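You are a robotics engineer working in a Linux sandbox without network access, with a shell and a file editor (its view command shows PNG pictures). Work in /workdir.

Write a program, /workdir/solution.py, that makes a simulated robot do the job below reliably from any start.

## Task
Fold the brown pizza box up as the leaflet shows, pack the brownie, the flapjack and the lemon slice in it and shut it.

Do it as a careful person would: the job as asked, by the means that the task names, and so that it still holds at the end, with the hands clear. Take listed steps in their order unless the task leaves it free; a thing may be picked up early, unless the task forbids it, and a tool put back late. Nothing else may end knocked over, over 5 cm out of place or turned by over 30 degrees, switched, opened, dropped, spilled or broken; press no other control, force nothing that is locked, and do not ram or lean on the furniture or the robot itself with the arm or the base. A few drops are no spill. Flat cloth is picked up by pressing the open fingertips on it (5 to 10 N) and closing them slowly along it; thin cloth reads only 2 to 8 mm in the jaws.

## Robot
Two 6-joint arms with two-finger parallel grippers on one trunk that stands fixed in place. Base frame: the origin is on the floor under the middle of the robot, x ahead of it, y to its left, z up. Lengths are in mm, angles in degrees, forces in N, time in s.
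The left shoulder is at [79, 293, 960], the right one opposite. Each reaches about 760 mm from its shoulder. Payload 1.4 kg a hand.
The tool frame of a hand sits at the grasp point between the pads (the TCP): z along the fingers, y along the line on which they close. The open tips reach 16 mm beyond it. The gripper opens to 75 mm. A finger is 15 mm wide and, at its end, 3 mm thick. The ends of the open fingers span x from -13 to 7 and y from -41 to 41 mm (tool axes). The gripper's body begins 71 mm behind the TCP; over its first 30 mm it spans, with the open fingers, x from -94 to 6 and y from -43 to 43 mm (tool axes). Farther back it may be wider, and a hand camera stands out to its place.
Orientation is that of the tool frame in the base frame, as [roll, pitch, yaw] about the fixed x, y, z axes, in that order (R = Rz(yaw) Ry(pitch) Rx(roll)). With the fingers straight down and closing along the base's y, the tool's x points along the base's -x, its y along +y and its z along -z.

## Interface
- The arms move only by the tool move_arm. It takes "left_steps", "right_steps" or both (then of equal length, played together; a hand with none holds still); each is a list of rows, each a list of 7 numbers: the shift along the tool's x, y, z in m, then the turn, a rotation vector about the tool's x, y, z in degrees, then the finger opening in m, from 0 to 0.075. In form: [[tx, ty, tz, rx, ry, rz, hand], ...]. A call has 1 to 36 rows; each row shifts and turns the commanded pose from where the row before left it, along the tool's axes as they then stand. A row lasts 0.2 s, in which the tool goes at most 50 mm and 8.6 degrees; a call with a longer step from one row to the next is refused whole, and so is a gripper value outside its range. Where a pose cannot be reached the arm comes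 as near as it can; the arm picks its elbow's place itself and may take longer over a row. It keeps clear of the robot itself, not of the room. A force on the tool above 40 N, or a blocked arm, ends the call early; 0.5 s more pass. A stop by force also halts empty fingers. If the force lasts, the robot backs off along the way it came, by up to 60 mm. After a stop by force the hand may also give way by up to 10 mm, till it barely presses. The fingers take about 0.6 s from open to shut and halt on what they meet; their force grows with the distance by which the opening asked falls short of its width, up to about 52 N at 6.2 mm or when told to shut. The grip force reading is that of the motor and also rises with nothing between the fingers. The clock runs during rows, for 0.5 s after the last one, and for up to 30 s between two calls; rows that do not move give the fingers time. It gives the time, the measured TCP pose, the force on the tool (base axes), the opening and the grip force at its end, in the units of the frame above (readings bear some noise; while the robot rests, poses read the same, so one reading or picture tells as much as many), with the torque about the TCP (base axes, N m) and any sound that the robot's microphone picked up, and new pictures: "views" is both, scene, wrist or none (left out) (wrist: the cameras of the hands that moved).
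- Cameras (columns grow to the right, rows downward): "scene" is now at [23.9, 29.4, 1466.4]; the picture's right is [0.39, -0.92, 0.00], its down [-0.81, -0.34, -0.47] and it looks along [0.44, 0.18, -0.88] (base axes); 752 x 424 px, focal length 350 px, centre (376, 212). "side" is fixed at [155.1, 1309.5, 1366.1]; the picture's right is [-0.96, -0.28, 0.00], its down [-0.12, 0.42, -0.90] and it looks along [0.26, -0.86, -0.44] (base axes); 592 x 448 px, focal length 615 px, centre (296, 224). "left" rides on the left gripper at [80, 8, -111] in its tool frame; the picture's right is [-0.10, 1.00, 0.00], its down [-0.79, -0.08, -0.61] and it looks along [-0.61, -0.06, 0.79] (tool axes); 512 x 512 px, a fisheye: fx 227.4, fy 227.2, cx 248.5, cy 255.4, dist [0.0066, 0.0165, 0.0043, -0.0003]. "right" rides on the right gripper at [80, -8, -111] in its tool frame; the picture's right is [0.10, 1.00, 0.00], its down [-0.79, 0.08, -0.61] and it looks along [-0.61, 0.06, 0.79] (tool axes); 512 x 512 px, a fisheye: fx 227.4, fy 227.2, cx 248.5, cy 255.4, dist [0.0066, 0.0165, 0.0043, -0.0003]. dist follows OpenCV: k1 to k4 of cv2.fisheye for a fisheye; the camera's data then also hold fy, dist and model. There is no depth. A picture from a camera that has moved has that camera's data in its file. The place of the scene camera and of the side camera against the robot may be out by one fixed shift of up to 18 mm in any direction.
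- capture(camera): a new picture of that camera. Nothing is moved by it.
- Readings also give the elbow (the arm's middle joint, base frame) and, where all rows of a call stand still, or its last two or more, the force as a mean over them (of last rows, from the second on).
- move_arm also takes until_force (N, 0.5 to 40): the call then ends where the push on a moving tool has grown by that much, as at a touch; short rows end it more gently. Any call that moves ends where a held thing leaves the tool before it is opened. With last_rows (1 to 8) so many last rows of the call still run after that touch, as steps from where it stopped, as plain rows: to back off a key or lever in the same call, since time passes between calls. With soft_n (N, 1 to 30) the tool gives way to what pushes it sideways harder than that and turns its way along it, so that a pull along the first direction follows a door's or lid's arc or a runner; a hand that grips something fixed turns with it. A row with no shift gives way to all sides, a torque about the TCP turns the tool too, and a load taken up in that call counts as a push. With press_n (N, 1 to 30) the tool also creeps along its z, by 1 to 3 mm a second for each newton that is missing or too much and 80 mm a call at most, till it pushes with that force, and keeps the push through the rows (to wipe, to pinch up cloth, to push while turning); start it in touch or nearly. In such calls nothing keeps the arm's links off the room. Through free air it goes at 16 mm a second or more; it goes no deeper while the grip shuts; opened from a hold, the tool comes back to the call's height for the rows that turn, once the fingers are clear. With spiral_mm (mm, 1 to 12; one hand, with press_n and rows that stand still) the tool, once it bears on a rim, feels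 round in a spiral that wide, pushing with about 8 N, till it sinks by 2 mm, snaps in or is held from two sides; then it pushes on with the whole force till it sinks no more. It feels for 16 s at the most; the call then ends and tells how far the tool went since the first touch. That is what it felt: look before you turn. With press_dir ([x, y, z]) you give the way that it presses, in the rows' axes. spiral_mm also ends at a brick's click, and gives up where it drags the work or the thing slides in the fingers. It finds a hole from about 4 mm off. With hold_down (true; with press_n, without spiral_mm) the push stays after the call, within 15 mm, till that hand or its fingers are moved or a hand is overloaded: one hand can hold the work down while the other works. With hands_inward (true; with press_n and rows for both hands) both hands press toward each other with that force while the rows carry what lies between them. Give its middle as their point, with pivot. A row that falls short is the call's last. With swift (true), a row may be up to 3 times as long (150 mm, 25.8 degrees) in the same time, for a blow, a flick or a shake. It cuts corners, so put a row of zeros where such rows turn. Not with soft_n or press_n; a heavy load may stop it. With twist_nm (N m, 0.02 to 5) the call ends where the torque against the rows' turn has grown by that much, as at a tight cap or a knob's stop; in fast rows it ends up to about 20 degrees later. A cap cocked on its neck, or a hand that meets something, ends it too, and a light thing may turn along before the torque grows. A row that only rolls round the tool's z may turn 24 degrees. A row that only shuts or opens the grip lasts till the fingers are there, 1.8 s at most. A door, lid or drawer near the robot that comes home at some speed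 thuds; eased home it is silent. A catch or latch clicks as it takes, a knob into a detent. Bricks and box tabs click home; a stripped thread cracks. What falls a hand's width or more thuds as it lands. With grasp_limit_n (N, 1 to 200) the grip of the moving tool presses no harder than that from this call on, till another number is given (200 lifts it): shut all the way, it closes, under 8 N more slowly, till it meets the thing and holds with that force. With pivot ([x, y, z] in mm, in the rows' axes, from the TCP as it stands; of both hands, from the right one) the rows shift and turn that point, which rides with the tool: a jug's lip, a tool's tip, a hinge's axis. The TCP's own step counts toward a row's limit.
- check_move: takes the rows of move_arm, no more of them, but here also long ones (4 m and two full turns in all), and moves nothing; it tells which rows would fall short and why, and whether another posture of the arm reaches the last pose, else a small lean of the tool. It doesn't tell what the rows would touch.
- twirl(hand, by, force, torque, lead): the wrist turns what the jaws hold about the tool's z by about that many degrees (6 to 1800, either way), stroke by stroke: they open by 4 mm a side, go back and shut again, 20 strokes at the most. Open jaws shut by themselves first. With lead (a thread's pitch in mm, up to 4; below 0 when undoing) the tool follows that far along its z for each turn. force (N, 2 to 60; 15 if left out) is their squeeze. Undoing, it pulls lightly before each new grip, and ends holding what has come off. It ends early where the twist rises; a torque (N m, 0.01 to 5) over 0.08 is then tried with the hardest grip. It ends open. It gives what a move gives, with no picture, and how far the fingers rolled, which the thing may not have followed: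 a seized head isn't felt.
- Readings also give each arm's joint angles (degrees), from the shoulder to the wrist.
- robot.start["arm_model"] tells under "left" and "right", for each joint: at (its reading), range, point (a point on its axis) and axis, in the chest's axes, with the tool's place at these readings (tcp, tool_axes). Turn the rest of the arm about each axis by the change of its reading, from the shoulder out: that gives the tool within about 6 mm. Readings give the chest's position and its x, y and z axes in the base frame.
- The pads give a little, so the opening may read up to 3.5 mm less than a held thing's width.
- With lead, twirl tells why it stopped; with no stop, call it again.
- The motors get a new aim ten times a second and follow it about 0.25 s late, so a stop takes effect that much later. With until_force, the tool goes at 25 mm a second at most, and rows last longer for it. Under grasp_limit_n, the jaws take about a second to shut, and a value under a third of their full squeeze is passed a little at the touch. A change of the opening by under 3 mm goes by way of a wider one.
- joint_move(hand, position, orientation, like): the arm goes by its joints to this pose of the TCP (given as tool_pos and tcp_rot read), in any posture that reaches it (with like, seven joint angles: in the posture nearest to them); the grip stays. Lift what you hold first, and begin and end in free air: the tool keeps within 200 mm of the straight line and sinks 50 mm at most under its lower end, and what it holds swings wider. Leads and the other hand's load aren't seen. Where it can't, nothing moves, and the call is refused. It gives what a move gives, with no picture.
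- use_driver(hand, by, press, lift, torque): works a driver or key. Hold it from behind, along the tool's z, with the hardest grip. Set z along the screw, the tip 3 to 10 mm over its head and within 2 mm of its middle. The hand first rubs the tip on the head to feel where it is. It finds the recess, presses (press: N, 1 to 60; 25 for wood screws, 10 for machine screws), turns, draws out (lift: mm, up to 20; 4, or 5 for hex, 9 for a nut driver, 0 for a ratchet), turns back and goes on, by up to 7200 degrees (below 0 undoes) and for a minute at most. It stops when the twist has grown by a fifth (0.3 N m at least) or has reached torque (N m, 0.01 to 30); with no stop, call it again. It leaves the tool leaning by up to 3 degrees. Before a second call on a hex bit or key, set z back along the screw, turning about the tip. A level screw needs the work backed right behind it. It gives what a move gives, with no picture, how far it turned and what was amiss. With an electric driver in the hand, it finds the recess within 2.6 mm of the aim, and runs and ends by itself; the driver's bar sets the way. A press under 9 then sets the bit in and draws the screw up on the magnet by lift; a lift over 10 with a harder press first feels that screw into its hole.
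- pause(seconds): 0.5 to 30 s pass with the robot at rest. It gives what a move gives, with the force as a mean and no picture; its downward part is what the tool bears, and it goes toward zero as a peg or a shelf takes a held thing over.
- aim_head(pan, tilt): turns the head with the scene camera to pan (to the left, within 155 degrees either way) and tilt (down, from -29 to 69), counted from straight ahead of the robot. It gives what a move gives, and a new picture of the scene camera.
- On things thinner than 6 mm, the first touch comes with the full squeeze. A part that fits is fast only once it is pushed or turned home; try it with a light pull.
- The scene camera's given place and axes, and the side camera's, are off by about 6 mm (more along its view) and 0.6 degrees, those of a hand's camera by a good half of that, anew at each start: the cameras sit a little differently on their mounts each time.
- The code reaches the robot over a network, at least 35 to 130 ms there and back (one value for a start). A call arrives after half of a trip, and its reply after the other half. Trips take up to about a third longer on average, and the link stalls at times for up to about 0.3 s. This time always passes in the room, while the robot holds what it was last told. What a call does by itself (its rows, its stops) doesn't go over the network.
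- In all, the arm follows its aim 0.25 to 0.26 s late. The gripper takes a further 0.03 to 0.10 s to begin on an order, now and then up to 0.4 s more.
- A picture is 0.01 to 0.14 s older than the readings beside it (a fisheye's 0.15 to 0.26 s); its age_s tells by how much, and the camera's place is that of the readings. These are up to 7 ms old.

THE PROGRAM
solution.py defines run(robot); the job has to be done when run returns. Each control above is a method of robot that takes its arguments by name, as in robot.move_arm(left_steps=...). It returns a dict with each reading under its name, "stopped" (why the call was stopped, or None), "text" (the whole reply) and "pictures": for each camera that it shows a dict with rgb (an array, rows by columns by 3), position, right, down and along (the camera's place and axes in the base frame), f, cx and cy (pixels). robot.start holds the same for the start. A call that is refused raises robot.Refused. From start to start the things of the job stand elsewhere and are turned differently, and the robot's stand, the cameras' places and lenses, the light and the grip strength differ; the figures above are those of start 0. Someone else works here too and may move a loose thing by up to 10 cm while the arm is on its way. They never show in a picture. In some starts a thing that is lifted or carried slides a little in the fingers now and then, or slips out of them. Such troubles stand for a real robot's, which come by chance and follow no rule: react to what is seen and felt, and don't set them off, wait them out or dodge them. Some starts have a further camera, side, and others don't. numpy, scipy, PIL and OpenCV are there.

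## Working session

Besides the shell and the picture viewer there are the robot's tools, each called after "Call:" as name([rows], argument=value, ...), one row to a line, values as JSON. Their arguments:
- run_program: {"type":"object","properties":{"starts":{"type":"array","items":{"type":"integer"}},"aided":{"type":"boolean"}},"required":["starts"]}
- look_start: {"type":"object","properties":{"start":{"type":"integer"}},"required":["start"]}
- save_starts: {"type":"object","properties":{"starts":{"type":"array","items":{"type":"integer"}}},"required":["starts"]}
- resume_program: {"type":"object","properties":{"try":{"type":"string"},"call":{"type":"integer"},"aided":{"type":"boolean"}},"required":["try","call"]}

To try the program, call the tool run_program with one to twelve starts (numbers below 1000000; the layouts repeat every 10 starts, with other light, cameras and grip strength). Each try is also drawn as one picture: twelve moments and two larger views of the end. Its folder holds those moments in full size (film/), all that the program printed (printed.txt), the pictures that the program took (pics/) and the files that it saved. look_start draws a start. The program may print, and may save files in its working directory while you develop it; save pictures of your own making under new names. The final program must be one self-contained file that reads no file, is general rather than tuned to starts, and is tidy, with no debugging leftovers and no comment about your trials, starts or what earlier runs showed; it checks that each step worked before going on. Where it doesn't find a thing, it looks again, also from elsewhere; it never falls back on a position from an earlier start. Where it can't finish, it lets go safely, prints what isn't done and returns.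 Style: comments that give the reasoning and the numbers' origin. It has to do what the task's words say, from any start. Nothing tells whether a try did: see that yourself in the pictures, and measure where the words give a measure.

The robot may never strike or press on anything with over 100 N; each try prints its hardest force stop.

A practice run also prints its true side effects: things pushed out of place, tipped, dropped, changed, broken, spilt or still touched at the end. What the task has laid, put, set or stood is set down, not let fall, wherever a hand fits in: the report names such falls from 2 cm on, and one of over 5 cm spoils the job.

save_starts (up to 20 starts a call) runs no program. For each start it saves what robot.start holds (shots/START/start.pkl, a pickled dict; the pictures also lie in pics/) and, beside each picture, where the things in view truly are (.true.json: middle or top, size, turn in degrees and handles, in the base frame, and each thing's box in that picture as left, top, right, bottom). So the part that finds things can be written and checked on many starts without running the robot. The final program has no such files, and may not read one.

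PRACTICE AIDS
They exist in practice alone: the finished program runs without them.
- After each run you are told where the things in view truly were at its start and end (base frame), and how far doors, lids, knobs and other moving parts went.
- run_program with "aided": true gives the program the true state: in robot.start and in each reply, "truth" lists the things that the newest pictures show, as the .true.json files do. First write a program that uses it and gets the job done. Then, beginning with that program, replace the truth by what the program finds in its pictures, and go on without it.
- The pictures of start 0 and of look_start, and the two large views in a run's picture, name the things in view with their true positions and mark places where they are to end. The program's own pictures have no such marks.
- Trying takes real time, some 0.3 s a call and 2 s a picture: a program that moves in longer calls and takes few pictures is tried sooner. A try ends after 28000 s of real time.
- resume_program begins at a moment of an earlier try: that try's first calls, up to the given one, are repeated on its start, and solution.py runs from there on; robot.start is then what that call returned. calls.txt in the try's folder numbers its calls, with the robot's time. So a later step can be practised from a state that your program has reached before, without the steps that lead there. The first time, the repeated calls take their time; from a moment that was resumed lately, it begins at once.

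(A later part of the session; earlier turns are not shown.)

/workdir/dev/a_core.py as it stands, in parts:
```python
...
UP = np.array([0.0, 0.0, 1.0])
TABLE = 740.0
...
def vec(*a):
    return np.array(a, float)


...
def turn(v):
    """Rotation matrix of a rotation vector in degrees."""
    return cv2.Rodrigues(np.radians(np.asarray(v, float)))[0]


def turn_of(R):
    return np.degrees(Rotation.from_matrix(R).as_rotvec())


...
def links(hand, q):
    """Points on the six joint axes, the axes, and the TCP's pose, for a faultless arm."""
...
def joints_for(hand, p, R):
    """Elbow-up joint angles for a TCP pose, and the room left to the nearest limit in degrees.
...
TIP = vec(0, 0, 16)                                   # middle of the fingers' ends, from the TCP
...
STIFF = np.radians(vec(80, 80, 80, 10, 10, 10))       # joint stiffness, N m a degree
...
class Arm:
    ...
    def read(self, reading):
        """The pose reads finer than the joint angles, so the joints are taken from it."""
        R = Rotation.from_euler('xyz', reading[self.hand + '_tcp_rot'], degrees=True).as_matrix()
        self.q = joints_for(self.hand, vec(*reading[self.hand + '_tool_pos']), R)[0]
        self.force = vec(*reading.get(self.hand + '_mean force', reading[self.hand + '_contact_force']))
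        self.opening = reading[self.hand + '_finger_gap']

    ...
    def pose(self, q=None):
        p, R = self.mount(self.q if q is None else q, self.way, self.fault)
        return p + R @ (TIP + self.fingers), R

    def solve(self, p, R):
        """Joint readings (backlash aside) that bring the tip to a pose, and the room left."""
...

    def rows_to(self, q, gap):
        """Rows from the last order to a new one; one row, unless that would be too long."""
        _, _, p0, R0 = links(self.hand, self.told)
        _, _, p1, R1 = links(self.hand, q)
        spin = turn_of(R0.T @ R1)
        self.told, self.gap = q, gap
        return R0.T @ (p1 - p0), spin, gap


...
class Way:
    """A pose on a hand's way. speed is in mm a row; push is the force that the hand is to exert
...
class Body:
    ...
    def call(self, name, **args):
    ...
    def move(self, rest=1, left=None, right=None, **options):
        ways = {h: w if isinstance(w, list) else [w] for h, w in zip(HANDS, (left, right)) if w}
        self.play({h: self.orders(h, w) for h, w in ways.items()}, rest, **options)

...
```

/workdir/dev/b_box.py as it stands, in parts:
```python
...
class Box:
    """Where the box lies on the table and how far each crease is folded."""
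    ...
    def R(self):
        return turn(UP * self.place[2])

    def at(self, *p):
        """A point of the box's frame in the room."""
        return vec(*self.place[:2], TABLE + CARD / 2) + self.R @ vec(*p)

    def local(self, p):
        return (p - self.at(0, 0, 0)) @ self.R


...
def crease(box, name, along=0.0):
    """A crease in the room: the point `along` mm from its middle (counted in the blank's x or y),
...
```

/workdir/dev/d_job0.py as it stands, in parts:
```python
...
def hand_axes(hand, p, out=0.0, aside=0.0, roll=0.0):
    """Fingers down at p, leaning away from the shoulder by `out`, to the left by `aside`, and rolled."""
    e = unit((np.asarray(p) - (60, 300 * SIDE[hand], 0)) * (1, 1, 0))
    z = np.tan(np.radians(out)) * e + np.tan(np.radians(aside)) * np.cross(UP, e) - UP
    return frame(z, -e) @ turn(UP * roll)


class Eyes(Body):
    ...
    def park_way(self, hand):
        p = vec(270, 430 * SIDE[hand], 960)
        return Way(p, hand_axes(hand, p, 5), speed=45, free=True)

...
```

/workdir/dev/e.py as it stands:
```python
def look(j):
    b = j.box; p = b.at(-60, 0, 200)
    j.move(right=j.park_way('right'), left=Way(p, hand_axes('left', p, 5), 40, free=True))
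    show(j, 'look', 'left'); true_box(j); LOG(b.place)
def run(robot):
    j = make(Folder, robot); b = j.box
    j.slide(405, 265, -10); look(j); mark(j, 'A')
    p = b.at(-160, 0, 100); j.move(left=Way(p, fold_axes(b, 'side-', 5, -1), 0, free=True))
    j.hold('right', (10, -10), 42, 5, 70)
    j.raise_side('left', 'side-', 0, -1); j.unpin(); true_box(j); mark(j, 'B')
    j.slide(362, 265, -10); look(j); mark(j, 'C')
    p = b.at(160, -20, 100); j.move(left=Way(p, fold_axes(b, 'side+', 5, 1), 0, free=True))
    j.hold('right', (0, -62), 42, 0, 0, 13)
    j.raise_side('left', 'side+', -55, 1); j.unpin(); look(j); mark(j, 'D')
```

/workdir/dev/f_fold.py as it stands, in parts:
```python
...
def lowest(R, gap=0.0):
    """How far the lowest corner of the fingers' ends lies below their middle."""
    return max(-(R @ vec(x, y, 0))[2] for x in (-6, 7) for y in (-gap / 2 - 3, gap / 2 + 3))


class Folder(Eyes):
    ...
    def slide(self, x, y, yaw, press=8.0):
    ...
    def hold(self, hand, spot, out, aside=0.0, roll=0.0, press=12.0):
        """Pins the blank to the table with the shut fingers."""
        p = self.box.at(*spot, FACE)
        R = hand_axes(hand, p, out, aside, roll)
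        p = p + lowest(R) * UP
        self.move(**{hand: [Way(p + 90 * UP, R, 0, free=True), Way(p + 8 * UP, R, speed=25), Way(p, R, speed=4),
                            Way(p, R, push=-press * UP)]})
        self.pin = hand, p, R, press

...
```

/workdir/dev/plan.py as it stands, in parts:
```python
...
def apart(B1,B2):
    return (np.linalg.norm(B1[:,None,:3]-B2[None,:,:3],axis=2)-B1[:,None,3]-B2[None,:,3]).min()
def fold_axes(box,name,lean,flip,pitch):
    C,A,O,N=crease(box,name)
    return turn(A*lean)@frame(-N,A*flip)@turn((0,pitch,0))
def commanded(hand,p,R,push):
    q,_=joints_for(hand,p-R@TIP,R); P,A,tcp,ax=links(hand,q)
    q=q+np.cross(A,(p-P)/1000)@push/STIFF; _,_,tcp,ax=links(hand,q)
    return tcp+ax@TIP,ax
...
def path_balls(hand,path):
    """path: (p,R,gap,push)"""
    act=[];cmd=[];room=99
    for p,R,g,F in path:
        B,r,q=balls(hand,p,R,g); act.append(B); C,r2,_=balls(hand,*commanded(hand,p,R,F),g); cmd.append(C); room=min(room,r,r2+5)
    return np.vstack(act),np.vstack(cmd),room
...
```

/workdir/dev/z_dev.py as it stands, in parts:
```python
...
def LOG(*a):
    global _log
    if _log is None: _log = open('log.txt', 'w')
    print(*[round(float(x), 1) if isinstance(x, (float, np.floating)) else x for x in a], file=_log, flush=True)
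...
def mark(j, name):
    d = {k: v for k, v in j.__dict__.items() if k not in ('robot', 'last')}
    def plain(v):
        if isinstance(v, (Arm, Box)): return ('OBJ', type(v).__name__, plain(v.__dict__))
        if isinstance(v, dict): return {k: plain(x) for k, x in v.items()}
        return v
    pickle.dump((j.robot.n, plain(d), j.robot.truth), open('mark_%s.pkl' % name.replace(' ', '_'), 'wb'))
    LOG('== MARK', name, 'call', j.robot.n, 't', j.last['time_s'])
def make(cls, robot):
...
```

```bash
cd /workdir; cat lg; cat dev/vw dev/dry dev/plan.py dev/util.py dev/o2.py; ls runs | tail -8; cat runs/042*/log.txt
```

```text
#!/bin/bash
cut -c1-${1:-200} $(ls -d /workdir/runs/* | tail -1)/log.txt | sed 's/  */ /g; s/\[ /[/g; s/ \]/]/g'
#!/usr/bin/env python3
# vw RUN [-c x0,y0,x1,y1] [-k scale] [-n cols] names|all|cam : sheet of a run's pictures
import sys,glob,os,cv2,numpy as np
a=sys.argv[1:]; run=sorted(glob.glob('/workdir/runs/*'))[-1] if a[0]=='.' else sorted(glob.glob(f'/workdir/runs/{a[0]}*'))[-1]; a=a[1:]
crop=None;k=1;n=3
while a and a[0][0]=='-':
    if a[0]=='-c': crop=list(map(int,a[1].split(',')))
    if a[0]=='-k': k=float(a[1])
    if a[0]=='-n': n=int(a[1])
    a=a[2:]
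fs=[]
for x in a: fs+=sorted(glob.glob(f'{run}/film/*.png')) if x=='film' else sorted(glob.glob(f'{run}/pics/{int(x):03d}_*.png')) if x.isdigit() else [f for f in sorted(glob.glob(f'{run}/pics/*{x}*.png')) if '/000_' not in f]
ims=[]
for f in fs:
    im=cv2.imread(f)
    if 'left' in f or 'right' in f: im=im[::-1,::-1]
    if crop: im=im[crop[1]:crop[3],crop[0]:crop[2]]
    im=cv2.resize(np.ascontiguousarray(im),None,fx=k,fy=k,interpolation=cv2.INTER_CUBIC if k>1 else cv2.INTER_AREA)
    im=(255*(im/max(np.percentile(im,99),1)).clip(0,1)**.8).astype(np.uint8)
    cv2.putText(im,os.path.basename(f)[:-4],(3,14),0,.5,(0,255,255),1); ims.append(im)
H=max(i.shape[0] for i in ims);W=max(i.shape[1] for i in ims)
ims=[np.pad(i,((0,H-i.shape[0]),(0,W-i.shape[1]),(0,0))) for i in ims]; n=min(n,len(ims))
while len(ims)%n: ims.append(ims[0]*0)
cv2.imwrite('/workdir/tmp/a.png',np.vstack([np.hstack(ims[i:i+n]) for i in range(0,len(ims),n)])); print(run,[os.path.basename(f)[:-4] for f in fs])
#!/usr/bin/env python3
# runs solution.py against a robot that is always where it was aimed
import sys,os,pickle; sys.path.insert(0,'/workdir'); os.chdir('/workdir/tmp')
import solution as S, numpy as np
st=pickle.load(open('/workdir/shots/4/start.pkl','rb'))
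class Rb:
    start=st; Refused=Exception
rooms={}
def call(self,name,**a):
    self.robot.n+=1
    for h,arm in self.arms.items():
        arm.q=arm.aim_q+S.PLAY*arm.way; arm.opening=arm.gap
    return {**st,'stopped':None}
def call2(self,name,**a):
    r=call(self,name,**a); return r
S.Body.call=call2
o=S.Arm.order
def order(self,p,R,push):
    r=self.solve(p,R)[1]; rooms[self.hand]=min(rooms.get(self.hand,99),r); q=o(self,p,R,push)
    rooms[self.hand+'lag']=max(rooms.get(self.hand+'lag',0),abs(q-self.aim_q).max()); return q
S.Arm.order=order
S.run(Rb()); print('dry ok',{k:round(v,1) for k,v in rooms.items()})
import sys; sys.path.insert(0,'/workdir')
exec(''.join(open('/workdir/dev/'+f).read() for f in ['a_core.py','b_box.py','c_see.py','d_job0.py']))
np.set_printoptions(precision=1, suppress=True, linewidth=220)
def hull(g):
    P=[]
    for s in (-1,1):
        P+=[(7,s*(g/2+22),-72,0),(-50,s*(g/2+15),-50,0),(-92,s*(g/2+15),-72,0),(6,s*42,-85,0),(-94,s*42,-85,0),(-44,s*42,-85,0),(6,s*42,-105,0),(-94,s*42,-105,0),(7,s*(g/2+12),-36,0),(-25,s*(g/2+9),-25,0)]
    P+=[(86,0,-133,18),(50,0,-135,8),(15,0,-135,8),(-44,0,-135,30),(-44,0,-165,30),(-44,0,-195,32),(-80,0,-115,15)]
    return np.array(P,float)
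def balls(hand,p,R,g=3):
    q,room=joints_for(hand,p-R@TIP,R)
    P,A,_,_=links(hand,q); H=hull(g)
    out=[np.c_[p+H[:,:3]@R.T,H[:,3]]]
    d=unit(P[4]-P[3]); o=np.cross(A[3],d); 
    o=-o if o@unit(P[3]-P[2])<0 else o
    e=[(*(P[4]+o*60),38),(*P[3],42)]
    for t in np.linspace(0,1,7): e.append((*(P[2]+(P[3]-P[2])*t+(0,0,45*(1-t))),42))
    for t in np.linspace(0,1,7): e.append((*(P[1]+(P[2]-P[1])*t),45))
    return np.r_[out[0],np.array(e)],room,q
def to_box(B,box,skip=()):
    best=(1e9,'')
    for n,(R,t) in panel_poses(box.angles).items():
        if n in skip: continue
        L=(box.local(B[:,:3])-t)@R; line=PANELS[n][3]
        d=(np.linalg.norm(L-np.clip(L,line.min(0),line.max(0)),axis=1)-B[:,3]-1.5).min()
        best=min(best,(d,n))
    return best
def apart(B1,B2):
    return (np.linalg.norm(B1[:,None,:3]-B2[None,:,:3],axis=2)-B1[:,None,3]-B2[None,:,3]).min()
def fold_axes(box,name,lean,flip,pitch):
    C,A,O,N=crease(box,name)
    return turn(A*lean)@frame(-N,A*flip)@turn((0,pitch,0))
def commanded(hand,p,R,push):
    q,_=joints_for(hand,p-R@TIP,R); P,A,tcp,ax=links(hand,q)
    q=q+np.cross(A,(p-P)/1000)@push/STIFF; _,_,tcp,ax=links(hand,q)
    return tcp+ax@TIP,ax
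def plate(B):
    return (np.linalg.norm(B[:,:3]-np.clip(B[:,:3],(-100,-440,800),(163,440,850)),axis=1)-B[:,3]).min()
def path_balls(hand,path):
    """path: (p,R,gap,push)"""
    act=[];cmd=[];room=99
    for p,R,g,F in path:
        B,r,q=balls(hand,p,R,g); act.append(B); C,r2,_=balls(hand,*commanded(hand,p,R,F),g); cmd.append(C); room=min(room,r,r2+5)
    return np.vstack(act),np.vstack(cmd),room
def holders(hand,box,spots,F,boxes,leans=(0,15,25,35,45),asides=(-25,0,25),rolls=(-90,-45,0,45,90)):
    out=[]
    for X,Y in spots:
      for lean in leans:
        for aside in asides:
          for roll in rolls:
            p=box.at(X,Y,2); R=hand_axes(hand,p,lean,aside,roll)
            if joints_for(hand,p-R@TIP,R)[1]<12 or np.degrees(np.arccos(-R[2,2]))>46: continue
            a,c,room=path_balls(hand,[(p,R,0,F)])
            low=a[a[:,2]-a[:,3]<830]
            m=min(room*2,2*min(to_box(low,bx,skip=('base','front','top','inner','lid','back','flap','wing+','wing-'))[0] for bx in boxes),plate(c),3*((a[:,2]-a[:,3]).min()-TABLE))
            if m>10: out.append((m,a,c,(X,Y,lean,aside,roll)))
    return out
def pick(works,holds):
    best=(-99,)
    for m0,a0,c0,tag0 in works:
        for m,a,c,tag in holds:
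            if min(m,m0)<=best[0]: continue
            s=min(m,m0,apart(a0,a),apart(c0,c)+10)
            if s>best[0]: best=(round(s),tag0,tag)
    return best
def with_angles(box,**k):
    b=Box(*box.place); b.angles.update(box.angles); b.angles.update(k); return b
import json, numpy as np, cv2, pickle, glob
np.set_printoptions(precision=2,suppress=True,linewidth=200)
def load(p):
    p=p[:-4] if p.endswith('.png') else p
    c=json.load(open(p+'.json')); c['rgb']=cv2.imread(p+'.png')[:,:,::-1].copy()
    for k in ('position','right','down','along'): c[k]=np.array(c[k],float)
    return c
def proj(c,P):
    P=np.asarray(P,float); d=P-c['position']
    x,y,z=d@c['right'],d@c['down'],d@c['along']
    if 'dist' in c:
        r=np.hypot(x,y)+1e-9; t=np.arctan2(r,z); k=c['dist']; t2=t*t
        s=t*(1+t2*(k[0]+t2*(k[1]+t2*(k[2]+t2*k[3]))))/r
        return np.stack([c['cx']+c['f']*x*s,c['cy']+c['fy']*y*s],-1)
    return np.stack([c['cx']+c['f']*x/z,c['cy']+c['f']*y/z],-1)
def ray(c,u,v):
    x=(u-c['cx'])/c['f']; y=(v-c['cy'])/c.get('fy',c['f'])
    if 'dist' in c:
        rd=np.hypot(x,y)+1e-9; t=rd;k=c['dist']
        for _ in range(20): t2=t*t; t=rd/(1+t2*(k[0]+t2*(k[1]+t2*(k[2]+t2*k[3]))))
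        d=np.sin(t)*(x*c['right']+y*c['down'])/rd+np.cos(t)*c['along']
    else: d=x*c['right']+y*c['down']+c['along']
    return d/np.linalg.norm(d)
def onz(c,u,v,z):
    d=ray(c,u,v); return c['position']+d*(z-c['position'][2])/d[2]
def plane(c,o,ex,ey,nx,ny):
    i,j=np.meshgrid(np.arange(nx),np.arange(ny))
    uv=proj(c,np.asarray(o)+i[...,None]*np.asarray(ex)+j[...,None]*np.asarray(ey)).astype(np.float32)
    return cv2.remap(c['rgb'],uv[...,0],uv[...,1],cv2.INTER_CUBIC)
def save(n,im): cv2.imwrite('/workdir/tmp/'+n+'.png',np.ascontiguousarray(im[:,:,::-1]))
def grid(ims,n):
    ims=list(ims)
    while len(ims)%n: ims.append(ims[0]*0)
    return np.vstack([np.hstack(ims[i:i+n]) for i in range(0,len(ims),n)])
from util import *
from kin import *
from scipy.optimize import least_squares
from scipy.ndimage import map_coordinates, gaussian_filter
POSES=[[457.93, 228.15, -3.8], [495.75, 135.73, 1.74], [497.36, 45.98, 16.73], [456.94, 71.37, 22.41], [388.55, 132.87, -11.05], [479.3, 291.97, 20.97], [492.32, 43.94, 18.14], [444.41, 280.25, 12.15], [457.02, 251.35, -16.41], [521.79, 114.83, 9.3]]
HALF=[(0,-207.5),(34,-207.5),(34,-211),(68,-211),(68,-207.5),(87.5,-207.5),(87.5,-153),(134,-153),(143.5,-134),(143.5,-93),(144.7,-93),(144.7,93),(143.5,93),(143.5,134),(134,153),(92,153),(88,157),(111,171),(132.5,206),(132.5,310),(88,326),(88,333),(82,333),(70.8,379),(0,379)]
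def samples(half,step=6):
    P=[];N=[];I=[]
    for i,(a,b) in enumerate(zip(half[:-1],half[1:])):
        a=np.array(a,float);b=np.array(b,float);L=np.linalg.norm(b-a)
        if L<12: continue
        n=np.array([(b-a)[1],-(b-a)[0]])/L
        for t in np.linspace(4,L-4,max(2,int(L/step))):
            for s in (1,-1):
                P.append([*((a+(b-a)*t/L)*[s,1]),0]);N.append([*(n*[s,1]),0]);I.append((i,t/L))
    return np.array(P),np.array(N),np.array(I)
def tobox(c,s):
    x,y,a=POSES[s%10]; Rb=rot([0,0,1],a); pb=np.array([x,y,742.9])
    c=dict(c); c['position']=Rb.T@(c['position']-pb)
    for k in ('right','down','along'): c[k]=Rb.T@c[k]
    return c,Rb,pb
def moved(c,x):
    c=dict(c); Q=Rot.from_rotvec(np.radians(x[3:])).as_matrix(); c['position']=c['position']+x[:3]
    for k in ('right','down','along'): c[k]=Q@c[k]
    return c
def fit(c,half=HALF):
    P,N,I=samples(half)
    P=P.copy(); P[np.sum((c['position']-P)*N,1)>0,2]=-2.9
    im=gaussian_filter(c['rgb'].astype(np.float32),(.6,.6,0))
    br=(im[...,0]-im[...,2])/(im.sum(2)+10); B=im[...,2]
    x=np.zeros(6)
    for w in (22,14,8,5,4,3):
        cc=moved(c,x); uv=proj(cc,P); n=proj(cc,P+N)-uv; t=proj(cc,P+np.cross([0,0,1],N))-uv
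        m=np.c_[t[:,1],-t[:,0]]; m/=np.linalg.norm(m,axis=1)[:,None]; m*=np.sign(np.sum(m*n,1))[:,None]
        s=np.arange(-w-3,w+3.01,.5); X=uv[:,None]+s[None,:,None]*m[:,None]
        f=lambda A: map_coordinates(A,[X[...,1],X[...,0]],order=1)
        b,bl=f(br),f(B)
        g=(bl[:,7:-5]-bl[:,5:-7])*(b[:,:-12]>.09)*(b[:,12:]<.05)*(bl[:,12:]>1.25*bl[:,:-12])
        k=g.argmax(1); r=np.arange(len(k)); ok=(g[r,k]>2)&(k>0)&(k<g.shape[1]-1)&(np.hypot(uv[:,0]-c['cx'],uv[:,1]-c['cy'])<250)
        k=k.clip(1,g.shape[1]-2); a0,a1,a2=g[r,k-1],g[r,k],g[r,k+1]
        d=s[k+6]+.25*(a0-a2)/np.minimum(a0-2*a1+a2,-1e-6)
        T=uv+d[:,None]*m
        res=lambda x: np.r_[np.sum((proj(moved(c,x),P[ok])-T[ok])*m[ok],1),x/[20,20,20,6,6,6]*.3]
        sol=least_squares(res,x,loss='cauchy',f_scale=max(.5,w/6)); x=sol.x
    e=res(x)[:-6]; J=sol.jac
    return x,ok,-e/np.sum(n*m,1)[ok],I[ok],np.median(abs(e)),np.sqrt(np.diag(np.linalg.inv(J.T@J)))*.5,T
if __name__=='__main__':
    import collections
    E=collections.defaultdict(list); out=[]; tops=[]
    for s in (3,4):
        for r in pickle.load(open(f'../runs/004_start{s}/cal.pkl','rb')):
            h=r['h']; c,Rb,pb=tobox(r['pictures'][h],s)
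            x,ok,e,I,med,sd,T=fit(c)
            for (i,t),v in zip(I,e):
                if abs(v)<4: E[int(i)].append((t,v))
            Q=Rb@Rot.from_rotvec(np.radians(x[3:])).as_matrix()@Rb.T; c0=r['pictures'][h]['position']
            p=Q@(np.array(r[h+'_tool_pos'])-c0)+c0+Rb@x[:3]; R=Q@rpy(r[h+'_tcp_rot'])
            q=np.delete(r[h+'_joint angles'],2)
            out.append(dict(s=s,h=h,q=q,qc=r['qc'],qp=r['qp'],p=p,R=R,n=ok.sum(),sd=sd,med=med,pr=np.array(r[h+'_tool_pos']),Rr=rpy(r[h+'_tcp_rot']),F=r[h+'_contact_force'],T=r[h+'_torque']))
            if 0: print(s,h[0],ok.sum(),round(med,2),(p-r[h+'_tool_pos']).round(1),(Rb@x[3:]).round(1),(ik(h,p,R)[0]-q).round(1),np.sign(r['qc']-r['qp']).astype(int))
            tops.append(plane(moved(c,x),[165,400,0],[0,-1/2.5,0],[-1/2.5,0,0],int(630*2.5),int(330*2.5)))
    for i in sorted(E):
        t,v=np.array(E[i]).T; print(HALF[i],HALF[i+1],len(t),np.round([np.median(v[t<.4]),np.median(v[t>.6])],1))
    pickle.dump(out,open('../tmp/cal.pkl','wb'))
    A=np.array(tops[::2]); good=(A[...,0]>45)
    save('a',(np.percentile(A,70,axis=0)*1.3).clip(0,255).astype(np.uint8))
035_start4
036_start4
037_start4
038_start4
039_start4
040_start4
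041_start4
042_start4
  39 slid l at [ 33.6 237.6   1.9] miss [-10.4  -2.6   0.5] lag [-0.3  3.1  0.4 -3.6  0.5  0. ] F [-3.7 -2.5  8.6] gap 0.0
  39 slid r at [ -45.4 -147.     2.6] miss [-1.1 -6.2 -0.3] lag [ 0.6  3.6  0.8 -0.6 -0.8  0.3] F [-2.6 -5.9  8.8] gap 0.0
T 40 dragged ([409.0, 247.0, 742.0], -6.0, 0) {}
T 43 look ([409.0, 247.0, 742.0], -6.0, 0) {}
[403.7 253.6  -5.3]
== MARK A call 43 t 95.9
   # 45 ['stops so far: 1', 'stopped in row 32 (right hand): the arm was blocked; the commanded pose is now the measured one']
```

View /workdir/start0/pics/000_scene.png

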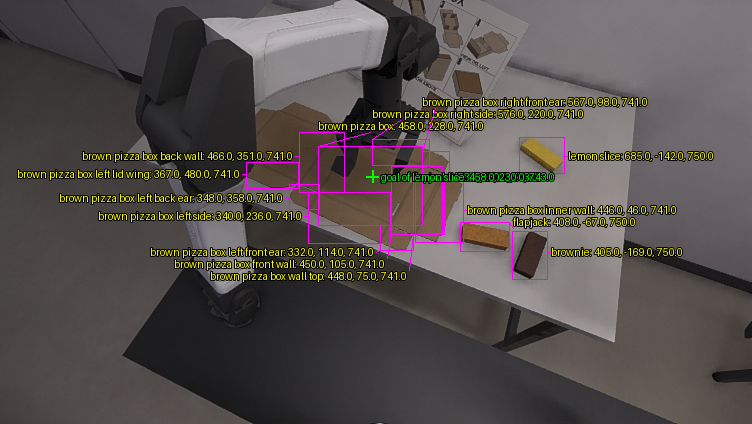

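```bash
cd /workdir/dev; cat > t6.py <<'E'
exec(open('plan.py').read())
b=Box(403.7,253.6,-5.3)
for out,aside,roll in [(42,5,70),(42,5,45),(42,5,20),(42,0,0),(35,5,45),(35,0,0),(30,0,45),(30,0,90),(45,0,-30),(45,0,-60)]:
  p=b.at(10,-10,2); R=hand_axes('right',p,out,aside,roll)
  pc,Rc=commanded('right',p,R,-12*UP)
  a,c,room=path_balls('right',[(p,R,0,-12*UP)])
  C,A,O,N=crease(b,'side-',0)
  path=[]
  for t in (0,30,60,90,120,150):
    d=turn(A*t)@O; path.append((C+53*d,fold_axes(b,'side-',-5,-1,0),0,4.6*np.cross(A,d)-3*d))
  a2,c2,room2=path_balls('left',path)
  print(out,aside,roll,'off',round(np.linalg.norm(pc-Rc@TIP-p+R@TIP)),round(np.linalg.norm(turn_of(Rc@R.T)),1),'room',round(room),round(room2),'apart',round(apart(a,a2)),round(apart(c,c2)),'table',round((a[:,2]-a[:,3]).min()-TABLE))
E
python3 t6.py
```

```text
42 5 70 off 126 19.4 room 22 19 apart 29 46 table 20
42 5 45 off 122 18.6 room 15 19 apart 20 31 table 21
42 5 20 off 119 18.2 room 11 19 apart 6 15 table 22
42 0 0 off 119 18.2 room 11 19 apart -20 -3 table 26
35 5 45 off 111 16.7 room -3 19 apart 19 19 table 25
35 0 0 off 106 16.2 room -8 19 apart -7 -23 table 29
30 0 45 off 113 16.3 room -15 19 apart 13 5 table 28
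30 0 90 off 115 17.4 room 2 19 apart 4 21 table 21
45 0 -30 off 125 19.3 room 20 19 apart -35 -13 table 20
45 0 -60 off 129 20.0 room 27 19 apart -26 -8 table 19
```

```bash
cd /workdir/dev; python3 - <<'E'
s=open('f_fold.py').read()
s=s.replace("""        p = p + lowest(R) * UP
        self.move(**{hand: [Way(p + 90""","""        p = p + lowest(R) * UP
        press = min(press, self.arms[hand].most(p, R, -UP))
        LOG('press', press)
        self.move(**{hand: [Way(p + 90""")
open('f_fold.py','w').write(s)
s=open('a_core.py').read()
s=s.replace("""    def rows_to(self""","""    def most(self, p, R, direction):
        \"\"\"The hardest push that can be had at a pose. An arm counts as blocked when it stays
        about 130 mm or 20 degrees behind its order, of which friction takes a tenth.\"\"\"
        q = self.solve(p, R)[0]
        P, A, tcp, axes = links(self.hand, q)
        _, _, tcp1, axes1 = links(self.hand, q + np.cross(A, (tcp + axes @ TIP - P) / 1000) @ direction * 10 / STIFF)
        return 10 * min(114 / np.linalg.norm(tcp1 - tcp), 17.6 / np.linalg.norm(turn_of(axes1 @ axes.T)))

    def rows_to(self""")
open('a_core.py','w').write(s)
s=open('e.py').read()
s=s.replace("    j.slide(405, 265, -10); look(j); mark(j, 'A')\n","")
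open('e.py','w').write(s)
E
../mk -r 042 A f_fold.py e.py && ./dry
```

```text
resume 042_start4 call 43
dry ok {'left': np.float64(16.3), 'leftlag': np.float64(12.7), 'right': np.float64(15.5), 'rightlag': np.float64(11.0)}
```

Call:
resume_program(try="042_start4", call=43, aided=true)

```text
start 4: the program crashed; ended at 107 s after 2 calls; force stops 0; side effects: bake box is still touched; picture: runs/043_start4/film.png
truly, at the start (base frame, mm): brown pizza box middle [389.0, 133.0, 741.0], turned -11.0 degrees; brownie middle [327.0, -165.0, 750.0], turned 137.0 degrees; brown pizza box inside top [389.0, 135.0, 743.0], turned -11.0 degrees; flapjack middle [475.0, -177.0, 750.0], turned 128.0 degrees; lemon slice middle [594.0, -144.0, 750.0], turned 126.0 degrees; brown pizza box left side middle [273.0, 156.0, 741.0], turned to 0.0 degrees (shut 90.0, open 0.0); brown pizza box back wall middle [412.0, 254.0, 741.0], turned to -0.0 degrees (shut 90.0, open 0.0); brown pizza box left back ear middle [296.0, 276.0, 741.0], turned to 0.0 degrees (shut 90.0, open 0.0); brown pizza box right side middle [505.0, 110.0, 741.0], turned to 0.0 degrees (shut 90.0, open 0.0); brown pizza box front wall middle [365.0, 12.0, 741.0], turned to -0.0 degrees (shut 90.0, open 0.0); brown pizza box left front ear middle [249.0, 35.0, 741.0], turned to -0.0 degrees (shut 90.0, open 0.0); brown pizza box right back ear middle [528.0, 230.0, 741.0], turned to 0.0 degrees (shut 90.0, open 0.0); brown pizza box wall top middle [359.0, -17.0, 741.0], turned to -0.0 degrees (shut 90.0, open 0.0); brown pizza box lid middle [435.0, 370.0, 741.0], turned to 0.0 degrees (shut 90.0, open 0.0); brown pizza box left lid wing middle [330.0, 394.0, 741.0], turned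 to 0.0 degrees (shut 90.0, open 0.0); brown pizza box inner wall middle [353.0, -46.0, 741.0], turned to -0.0 degrees (shut 90.0, open 0.0)
truly, at the end (base frame, mm): brown pizza box middle [409.0, 247.0, 741.0], turned -6.0 degrees; brownie middle [327.0, -165.0, 750.0], turned 137.0 degrees; brown pizza box inside top [410.0, 249.0, 743.0], turned -6.0 degrees; flapjack middle [475.0, -177.0, 750.0], turned 128.0 degrees; lemon slice middle [594.0, -144.0, 750.0], turned 126.0 degrees; brown pizza box front wall middle [396.0, 125.0, 742.0], turned to 0.1 degrees (shut 90.0, open 0.0); brown pizza box left side middle [292.0, 260.0, 742.0], turned to 0.1 degrees (shut 90.0, open 0.0); brown pizza box right side middle [527.0, 234.0, 742.0], turned to 0.0 degrees (shut 90.0, open 0.0); brown pizza box wall top middle [392.0, 95.0, 742.0], turned to -0.1 degrees (shut 90.0, open 0.0); brown pizza box back wall middle [423.0, 370.0, 741.0], turned to 0.0 degrees (shut 90.0, open 0.0); brown pizza box left front ear middle [279.0, 139.0, 742.0], turned to 0.0 degrees (shut 90.0, open 0.0); brown pizza box right front ear middle [513.0, 113.0, 742.0], turned to 0.1 degrees (shut 90.0, open 0.0); brown pizza box inner wall middle [389.0, 66.0, 742.0], turned to 0.1 degrees (shut 90.0, open 0.0); brown pizza box left back ear middle [306.0, 382.0, 742.0], turned to 0.2 degrees (shut 90.0, open 0.0); brown pizza box right back ear middle [540.0, 356.0, 742.0], turned to 0.0 degrees (shut 90.0, open 0.0); brown pizza box lid middle [436.0, 487.0, 741.0], turned to -0.0 degrees (shut 90.0, open 0.0)
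truly, parts that move: brown pizza box left side turns from 90 (shut) to 0 (open) degrees: 0 at the start, 0 to 0.1 on the way, 0.1 at the end; brown pizza box back wall turns from 90 (shut) to 0 (open) degrees: -0 at the start, -0 to -0 on the way, 0 at the end; brown pizza box left back ear turns from 90 (shut) to 0 (open) degrees: 0 at the start, 0 to 0.2 on the way, 0.2 at the end; brown pizza box right side turns from 90 (shut) to 0 (open) degrees: 0 at the start, 0 to 0 on the way, 0 at the end; brown pizza box front wall turns from 90 (shut) to 0 (open) degrees: -0 at the start, -0 to 0.1 on the way, 0.1 at the end; brown pizza box left front ear turns from 90 (shut) to 0 (open) degrees: -0 at the start, -0 to -0 on the way, 0 at the end; brown pizza box right back ear turns from 90 (shut) to 0 (open) degrees: 0 at the start, 0 to 0 on the way, 0 at the end; brown pizza box wall top turns from 90 (shut) to 0 (open) degrees: -0 at the start, -0.1 to -0 on the way, -0.1 at the end
Traceback (most recent call last):
  File "solution.py", line 792, in run
    j.hold('right', (10, -10), 42, 5, 70)
    ~~~~~~^^^^^^^^^^^^^^^^^^^^^^^^^^^^^^^
  File "solution.py", line 662, in hold
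    self.move(**{hand: [Way(p + 90 * UP, R, 0, free=True), Way(p + 8 * UP, R, speed=25), Way(p, R, speed=4),
    ~~~~~~~~~^^^^^^^^^^^^^^^^^^^^^^^^^^^^^^^^^^^^^^^^^^^^^^^^^^^^^^^^^^^^^^^^^^^^^^^^^^^^^^^^^^^^^^^^^^^^^^^
  File "solution.py", line 244, in move
    self.play({h: self.orders(h, w) for h, w in ways.items()}, rest, **options)
    ~~~~~~~~~^^^^^^^^^^^^^^^^^^^^^^^^^^^^^^^^^^^^^^^^^^^^^^^^^^^^^^^^^^^^^^^^^^
  File "solution.py", line 239, in play
    raise Failed('a move was cut short: %s' % (reply['stopped'] or [
<run_path>.Failed: a move was cut short: stopped in row 32 (right hand): the arm was blocked; the commanded pose is now the measured one
```

```bash
cd /workdir; ./lg 220
```

```text
press 11.1
 # 45 ['stops so far: 1', 'stopped in row 32 (right hand): the arm was blocked; the commanded pose is now the measured one']
```

```bash
cd /workdir; cat runs/043*/calls.txt | tail -4 | cut -c1-600; ls runs/043*; dev/vw . -k 0.6 -n 3 film
```

```text
42 95.9 s move_arm
43 96.0 s capture
44 99.7 s move_arm
45 107.2 s move_arm
calls.txt
film
film.png
log.txt
pics
printed.txt
solution.py
/workdir/runs/043_start4 ['00_82s', '01_82s', '02_87s', '03_87s', '04_87s', '05_96s', '06_96s', '07_107s', '08_107s', '09_107s', '10_107s', '11_107s']
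```

View /workdir/runs/043_start4/film.png

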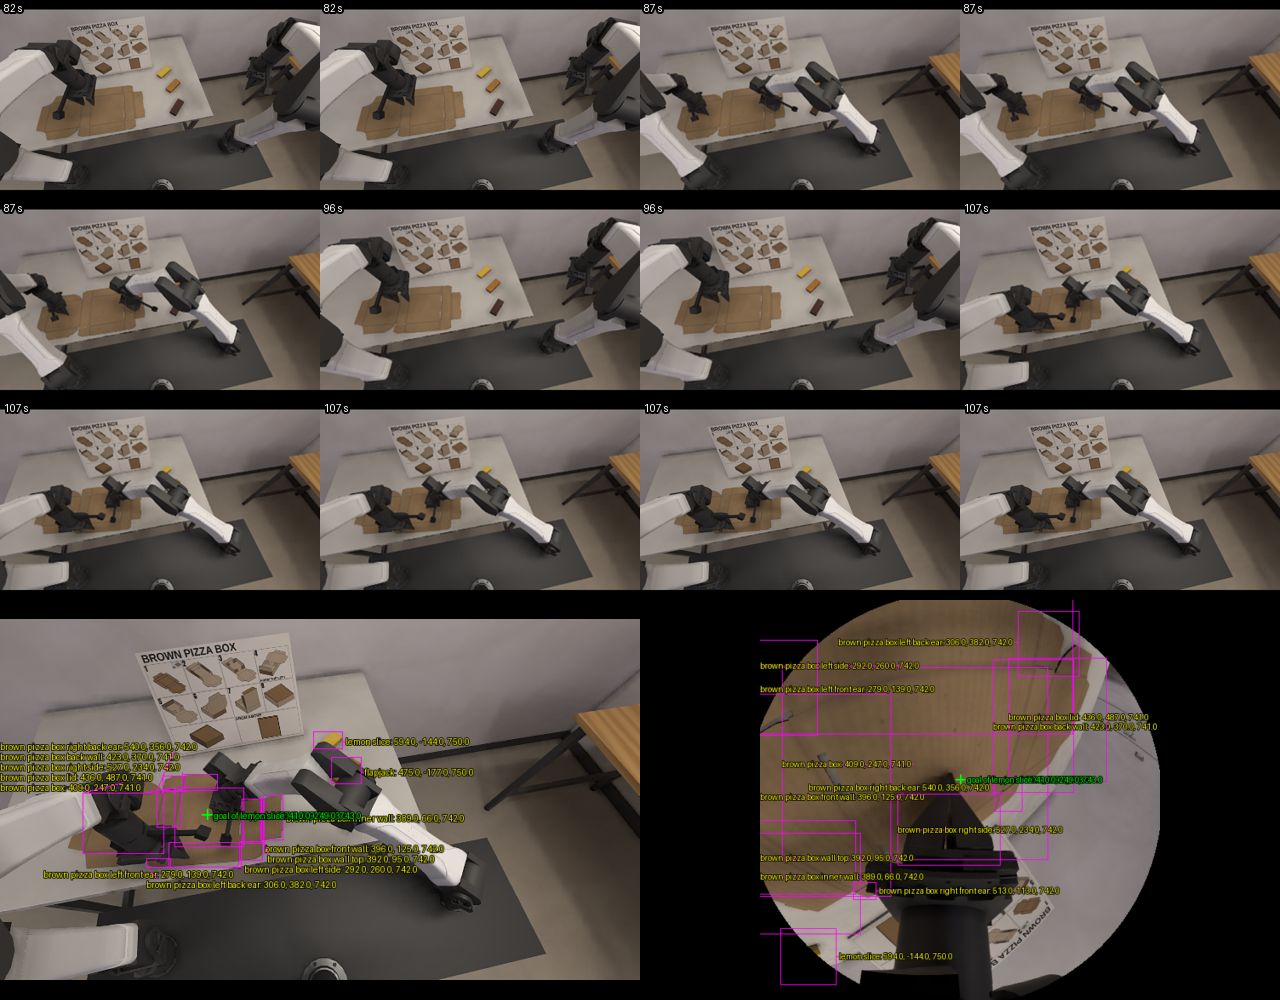

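```bash
cd /workdir/dev; cat > t6.py <<'E'
exec(open('plan.py').read())
for b,spot,out,aside,roll,F in [(Box(365,253,0),(5,-72),42,0,0,(0,0,-13)),(Box(365,253,0),(5,-72),42,0,0,(4,0,-13)),(Box(403.7,253.6,-5.3),(10,-10),42,5,70,(0,0,-11.1)),(Box(403.7,253.6,-5.3),(10,-10),42,5,70,(0,0,-9))]:
  p=b.at(*spot,2); R=hand_axes('right',p,out,aside,roll)
  pc,Rc=commanded('right',p,R,vec(*F))
  q=joints_for('right',p-R@TIP,R); qc=joints_for('right',pc-Rc@TIP,Rc)
  print('off',(pc-Rc@TIP-p+R@TIP),round(np.linalg.norm(pc-Rc@TIP-p+R@TIP)),round(np.linalg.norm(turn_of(Rc@R.T)),1),q[0],qc[0]-q[0])
E
python3 t6.py; grep -l blocked ../runs/*/log.txt; grep -h -B3 blocked ../runs/03[0-9]*/log.txt | cut -c1-220
```

```text
off [-45.6 -70.8 -77.1] 114 18.6 [57.2 53.7 87.4 -3.1 90.  -0. ] [ 0.   5.1  3.2 10.3  0.   0. ]
off [-17.6 -69.2 -68.6] 99 15.6 [57.2 53.7 87.4 -3.1 90.  -0. ] [-1.4  4.8  2.6  7.6  3.5 -0.8]
off [-39.1 -63.4 -89.9] 117 17.9 [51.2 68.7 62.2  7.4 82.5 69. ] [ 0.   5.   3.   9.8  3.1 -1.8]
off [-30.8 -50.3 -74.6] 95 14.5 [51.2 68.7 62.2  7.4 82.5 69. ] [ 0.   4.   2.4  7.9  2.5 -1.5]
../runs/010_start4/log.txt
../runs/030_start4/log.txt
../runs/042_start4/log.txt
../runs/043_start4/log.txt
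T 32 slid ([414.0, 217.0, 742.0], -3.0, 0) {}
[408.7 223.6  -2.4]
== MARK A call 32 t 68.0
   # 37 ['stops so far: 1', 'stopped in row 8 (right hand): the arm was blocked; the commanded pose is now the measured one']
```

```bash
cd /workdir/dev; cat > e2.py <<'E'
def off(j,h):
    a=j.arms[h]; _,_,p0,R0=links(h,a.q); _,_,p1,R1=links(h,a.told)
    return p1-p0, round(np.linalg.norm(p1-p0)), round(np.linalg.norm(turn_of(R1@R0.T)),1), a.told-a.q, a.force
def run(robot):
    j = make(Folder, robot); b = j.box
    j.move(left=j.park_way('left'))
    for spot,ax in (((10,-10),(42,5,70)),((0,-180),(20,0,0))):
        j.hold('right', spot, *ax, press=8)
        h,p,R,_=j.pin
        try:
            for f in np.arange(8.5,30,.7):
                j.move(right=Way(p,R,push=-f*UP)); LOG(f,*off(j,'right'))
        except Failed as e: LOG('blocked at',f,j.arms['right'].force)
        j.move(right=Way(p+60*UP,R))
    j.hold('right', (10,-10),42,5,70, press=6)
    h,p,R,_=j.pin
    for n in (10,14,18):
        r=j.call('move_arm',right_steps=[[0,0,0,0,0,0,0]]*20,press_n=n,press_dir=list(R.T@-UP),hold_down=True); LOG(n,r['stopped'],j.arms['right'].force,b.local(j.arms['right'].pose()[0]))
        r=j.call('pause',seconds=3); LOG(j.arms['right'].force)
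E
../mk -r 042 A f_fold.py e2.py
```

```text
resume 042_start4 call 43
```

Call:
resume_program(try="042_start4", call=43)

```text
start 4: the program ran to its end; ended at 176 s after 45 calls; force stops 0; side effects: bake box is still touched; picture: runs/044_start4/film.png
truly, at the start (base frame, mm): brown pizza box middle [389.0, 133.0, 741.0], turned -11.0 degrees; brownie middle [327.0, -165.0, 750.0], turned 137.0 degrees; brown pizza box inside top [389.0, 135.0, 743.0], turned -11.0 degrees; flapjack middle [475.0, -177.0, 750.0], turned 128.0 degrees; lemon slice middle [594.0, -144.0, 750.0], turned 126.0 degrees; brown pizza box left side middle [273.0, 156.0, 741.0], turned to 0.0 degrees (shut 90.0, open 0.0); brown pizza box back wall middle [412.0, 254.0, 741.0], turned to -0.0 degrees (shut 90.0, open 0.0); brown pizza box left back ear middle [296.0, 276.0, 741.0], turned to 0.0 degrees (shut 90.0, open 0.0); brown pizza box right side middle [505.0, 110.0, 741.0], turned to 0.0 degrees (shut 90.0, open 0.0); brown pizza box front wall middle [365.0, 12.0, 741.0], turned to -0.0 degrees (shut 90.0, open 0.0); brown pizza box left front ear middle [249.0, 35.0, 741.0], turned to -0.0 degrees (shut 90.0, open 0.0); brown pizza box right back ear middle [528.0, 230.0, 741.0], turned to 0.0 degrees (shut 90.0, open 0.0); brown pizza box wall top middle [359.0, -17.0, 741.0], turned to -0.0 degrees (shut 90.0, open 0.0); brown pizza box lid middle [435.0, 370.0, 741.0], turned to 0.0 degrees (shut 90.0, open 0.0); brown pizza box left lid wing middle [330.0, 394.0, 741.0], turned to 0.0 degrees (shut 90.0, open 0.0); brown pizza box inner wall middle [353.0, -46.0, 741.0], turned to -0.0 degrees (shut 90.0, open 0.0)
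truly, at the end (base frame, mm): brown pizza box middle [417.0, 266.0, 741.0], turned -6.0 degrees; brownie middle [327.0, -165.0, 750.0], turned 137.0 degrees; brown pizza box inside top [417.0, 268.0, 743.0], turned -6.0 degrees; flapjack middle [475.0, -177.0, 750.0], turned 128.0 degrees; lemon slice middle [594.0, -144.0, 750.0], turned 126.0 degrees; brown pizza box front wall middle [404.0, 144.0, 742.0], turned to 0.2 degrees (shut 90.0, open 0.0); brown pizza box right side middle [534.0, 254.0, 742.0], turned to 0.0 degrees (shut 90.0, open 0.0); brown pizza box left side middle [299.0, 279.0, 742.0], turned to 0.1 degrees (shut 90.0, open 0.0); brown pizza box back wall middle [430.0, 389.0, 742.0], turned to 0.0 degrees (shut 90.0, open 0.0); brown pizza box wall top middle [401.0, 114.0, 742.0], turned to -0.1 degrees (shut 90.0, open 0.0); brown pizza box right front ear middle [522.0, 132.0, 742.0], turned to 0.1 degrees (shut 90.0, open 0.0); brown pizza box left front ear middle [287.0, 157.0, 742.0], turned to 0.0 degrees (shut 90.0, open 0.0); brown pizza box inner wall middle [398.0, 85.0, 742.0], turned to 0.1 degrees (shut 90.0, open 0.0); brown pizza box right back ear middle [547.0, 376.0, 742.0], turned to 0.0 degrees (shut 90.0, open 0.0); brown pizza box left back ear middle [312.0, 401.0, 742.0], turned to 0.2 degrees (shut 90.0, open 0.0); brown pizza box lid middle [442.0, 506.0, 742.0], turned to -0.0 degrees (shut 90.0, open 0.0)
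truly, parts that move: brown pizza box left side turns from 90 (shut) to 0 (open) degrees: 0 at the start, 0 to 0.1 on the way, 0.1 at the end; brown pizza box back wall turns from 90 (shut) to 0 (open) degrees: -0 at the start, -0 to -0 on the way, 0 at the end; brown pizza box left back ear turns from 90 (shut) to 0 (open) degrees: 0 at the start, 0 to 0.2 on the way, 0.2 at the end; brown pizza box right side turns from 90 (shut) to 0 (open) degrees: 0 at the start, 0 to 0 on the way, 0 at the end; brown pizza box front wall turns from 90 (shut) to 0 (open) degrees: -0 at the start, -0 to 0.4 on the way, 0.2 at the end; brown pizza box left front ear turns from 90 (shut) to 0 (open) degrees: -0 at the start, -0 to -0 on the way, 0 at the end; brown pizza box right back ear turns from 90 (shut) to 0 (open) degrees: 0 at the start, 0 to 0 on the way, 0 at the end; brown pizza box wall top turns from 90 (shut) to 0 (open) degrees: -0 at the start, -0.1 to -0 on the way, -0.1 at the end
```

```bash
cd /workdir; ./lg 220
```

```text
press 8
8.5 [-25.1 -49.3 -79.8] 97 13.3 [-0.2 5.2 2.4 5.4 3.1 -0.9] [-0.7 -1.5 11.1]
9.2 [-27.6 -53.6 -84.6] 104 14.3 [-0.3 5.4 2.8 5.8 3.3 -0.9] [-1.2 -1.9 12.9]
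9.9 [-30.3 -57.8 -88.9] 110 15.4 [-0.2 5.6 3. 6.5 3.6 -1.1] [-2.4 -3.3 13.4]
 # 49 ['stops so far: 1', 'stopped in row 2 (right hand): the arm was blocked; the commanded pose is now the measured one']
blocked at 10.6 [-0.3 -0.9 2.4]
 # 50 ['stops so far: 1']
press 8
 # 51 ['stops so far: 1']
 # 52 ['stops so far: 1']
8.5 [-18.1 -19.9 -42.3] 50 5.8 [-0.1 4.5 1.9 -0.6 -0.4 -0.3] [0.5 -0.1 15.4]
 # 53 ['stops so far: 1']
9.2 [-19.9 -21.7 -44.3] 53 6.3 [-0.1 4.8 1.9 -0.4 -0.4 -0.3] [-2.1 -2.1 15.4]
 # 54 ['stops so far: 1']
9.9 [-21.4 -23.8 -46.6] 57 6.8 [-0.1 5. 2. -0.2 -0.4 -0.3] [-2. -2.9 15.5]
 # 55 ['stops so far: 1']
10.6 [-23.5 -25.3 -48.6] 60 7.3 [-0. 5.2 2.3 -0.2 -0.4 -0.3] [-2.9 -2.7 16.4]
 # 56 ['stops so far: 1']
11.3 [-24.8 -27.5 -50.7] 63 7.8 [-0.1 5.4 2.3 0. -0.5 -0.2] [-2.5 -1.9 17.]
 # 57 ['stops so far: 1']
12.0 [-27.1 -29. -52.9] 66 8.3 [-0. 5.7 2.5 0.2 -0.4 -0.2] [0. -0.2 17.7]
 # 58 ['stops so far: 1']
12.7 [-28.6 -31.1 -54.9] 69 8.9 [-0.1 5.9 2.5 0.4 -0.6 -0.3] [1.1 0.8 19.3]
 # 59 ['stops so far: 1']
13.4 [-30.2 -33. -56.9] 72 9.4 [-0.1 6.2 2.6 0.7 -0.5 -0.3] [1.2 0.5 19.4]
 # 60 ['stops so far: 1']
14.1 [-31.8 -35.2 -58.9] 76 10.0 [-0.1 6.4 2.7 0.9 -0.6 -0.2] [0.3 0.7 20.8]
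 # 61 ['stops so far: 1']
14.8 [-33.7 -37. -60.8] 79 10.4 [-0.1 6.6 2.9 0.9 -0.6 -0.2] [-1.2 -1.6 20.8]
 # 62 ['stops so far: 1']
15.5 [-35.6 -39. -62.8] 82 10.9 [-0.1 6.8 3.1 1. -0.5 -0.2] [-1.2 -0.8 21.1]
 # 63 ['stops so far: 1']
16.2 [-37.3 -41.1 -64.6] 85 11.5 [-0.1 7. 3.2 1.3 -0.6 -0.2] [-0.9 -0.9 22.3]
 # 64 ['stops so far: 1']
16.9 [-39.2 -42.9 -66.5] 88 11.9 [-0.1 7.2 3.4 1.3 -0.6 -0.2] [-3.3 -2.5 21.7]
 # 65 ['stops so far: 1']
17.6 [-40.7 -45.2 -68.4] 91 12.5 [-0.2 7.4 3.5 1.5 -0.6 -0.2] [-3.2 -1.8 23.5]
 # 66 ['stops so far: 1']
18.3 [-43. -46.5 -69.9] 94 12.9 [-0.1 7.6 3.7 1.6 -0.6 -0.2] [-0.6 0. 24.5]
 # 67 ['stops so far: 1']
19.0 [-43.8 -48.2 -71.2] 97 13.3 [-0.1 7.9 3.6 1.8 -0.6 -0.2] [-1.2 -1.4 24.7]
 # 68 ['stops so far: 1']
19.7 [-46.4 -50.8 -73.9] 101 14.0 [-0.1 8.1 3.9 1.9 -0.6 -0.2] [-2.4 -1.8 25.1]
 # 69 ['stops so far: 1']
20.4 [-46.7 -51.7 -74.3] 102 14.2 [-0.2 8.3 3.8 2.1 -0.7 -0.2] [-2.5 -0.9 24.9]
 # 70 ['stops so far: 1']
21.1 [-48.9 -53. -75.9] 105 14.8 [-0. 8.6 3.7 2.4 -0.6 -0.1] [-0.5 -0.4 26.]
 # 71 ['stops so far: 1']
21.8 [-50.4 -55.3 -77.5] 108 15.2 [-0.1 8.8 4. 2.4 -0.7 -0.2] [-1.8 -1.4 26.9]
 # 72 ['stops so far: 1']
22.5 [-52.2 -56.9 -78.4] 110 15.5 [-0.1 8.9 4.2 2.4 -0.7 -0.2] [-1.7 -1.3 26.6]
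 # 73 ['stops so far: 1']
23.2 [-53.4 -58.2 -78.2] 111 15.8 [-0.1 8.8 4.4 2.5 -0.7 -0.1] [-1.6 -1.7 27.5]
 # 74 ['stops so far: 1']
23.9 [-55.4 -60.4 -80.1] 115 16.4 [-0.1 9.1 4.4 2.8 -0.7 -0.1] [-0.8 0.8 27.8]
 # 75 ['stops so far: 1']
24.6 [-56.3 -62. -80.2] 116 16.7 [-0.1 9.2 4.6 2.9 -0.8 -0.2] [0.7 0.1 27.7]
 # 76 ['stops so far: 1']
25.3 [-58.3 -64. -81.9] 119 17.3 [-0.1 9.5 4.5 3.3 -0.8 -0.2] [0.8 0.9 28.6]
 # 77 ['stops so far: 1']
26.0 [-60. -65.3 -82.9] 121 17.7 [-0.1 9.8 4.5 3.5 -0.8 -0.1] [-2.2 -2.3 28.7]
 # 78 ['stops so far: 1']
26.7 [-61.8 -67.8 -84.6] 125 18.3 [-0.1 9.9 4.7 3.6 -0.7 -0.1] [1.2 1. 30.5]
 # 79 ['stops so far: 1']
27.4 [-63.6 -69.4 -86.] 128 18.7 [-0.1 10.2 4.8 3.7 -0.8 -0.1] [0.2 0.8 31.2]
 # 80 ['stops so far: 2', 'stopped in row 2 (right hand): the arm was blocked (hand on something outside); the commanded pose is now the measured one']
blocked at 28.1 [-0.1 -0.6 5.]
 # 81 ['stops so far: 2']
press 6
 # 82 ['stops so far: 2']
 # 83 ['stops so far: 2']
10 None [-1. -3.7 12.3] [2.9 -12.2 1.3]
[-1.5 -4.1 12.4]
 # 85 ['stops so far: 2']
14 None [-2.8 -5.5 14.3] [5.9 -2.9 0.5]
[-3.3 -5.4 14.2]
 # 87 ['stops so far: 3', 'stopped in row 20 (right hand): the arm was blocked; the commanded pose is now the measured one']
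18 stopped in row 20 (right hand): the arm was blocked; the commanded pose is now the measured one [-4.6 -7.7 17.6] [17. 21.3 4.4]
[-0.6 -1.1 0.9]
```

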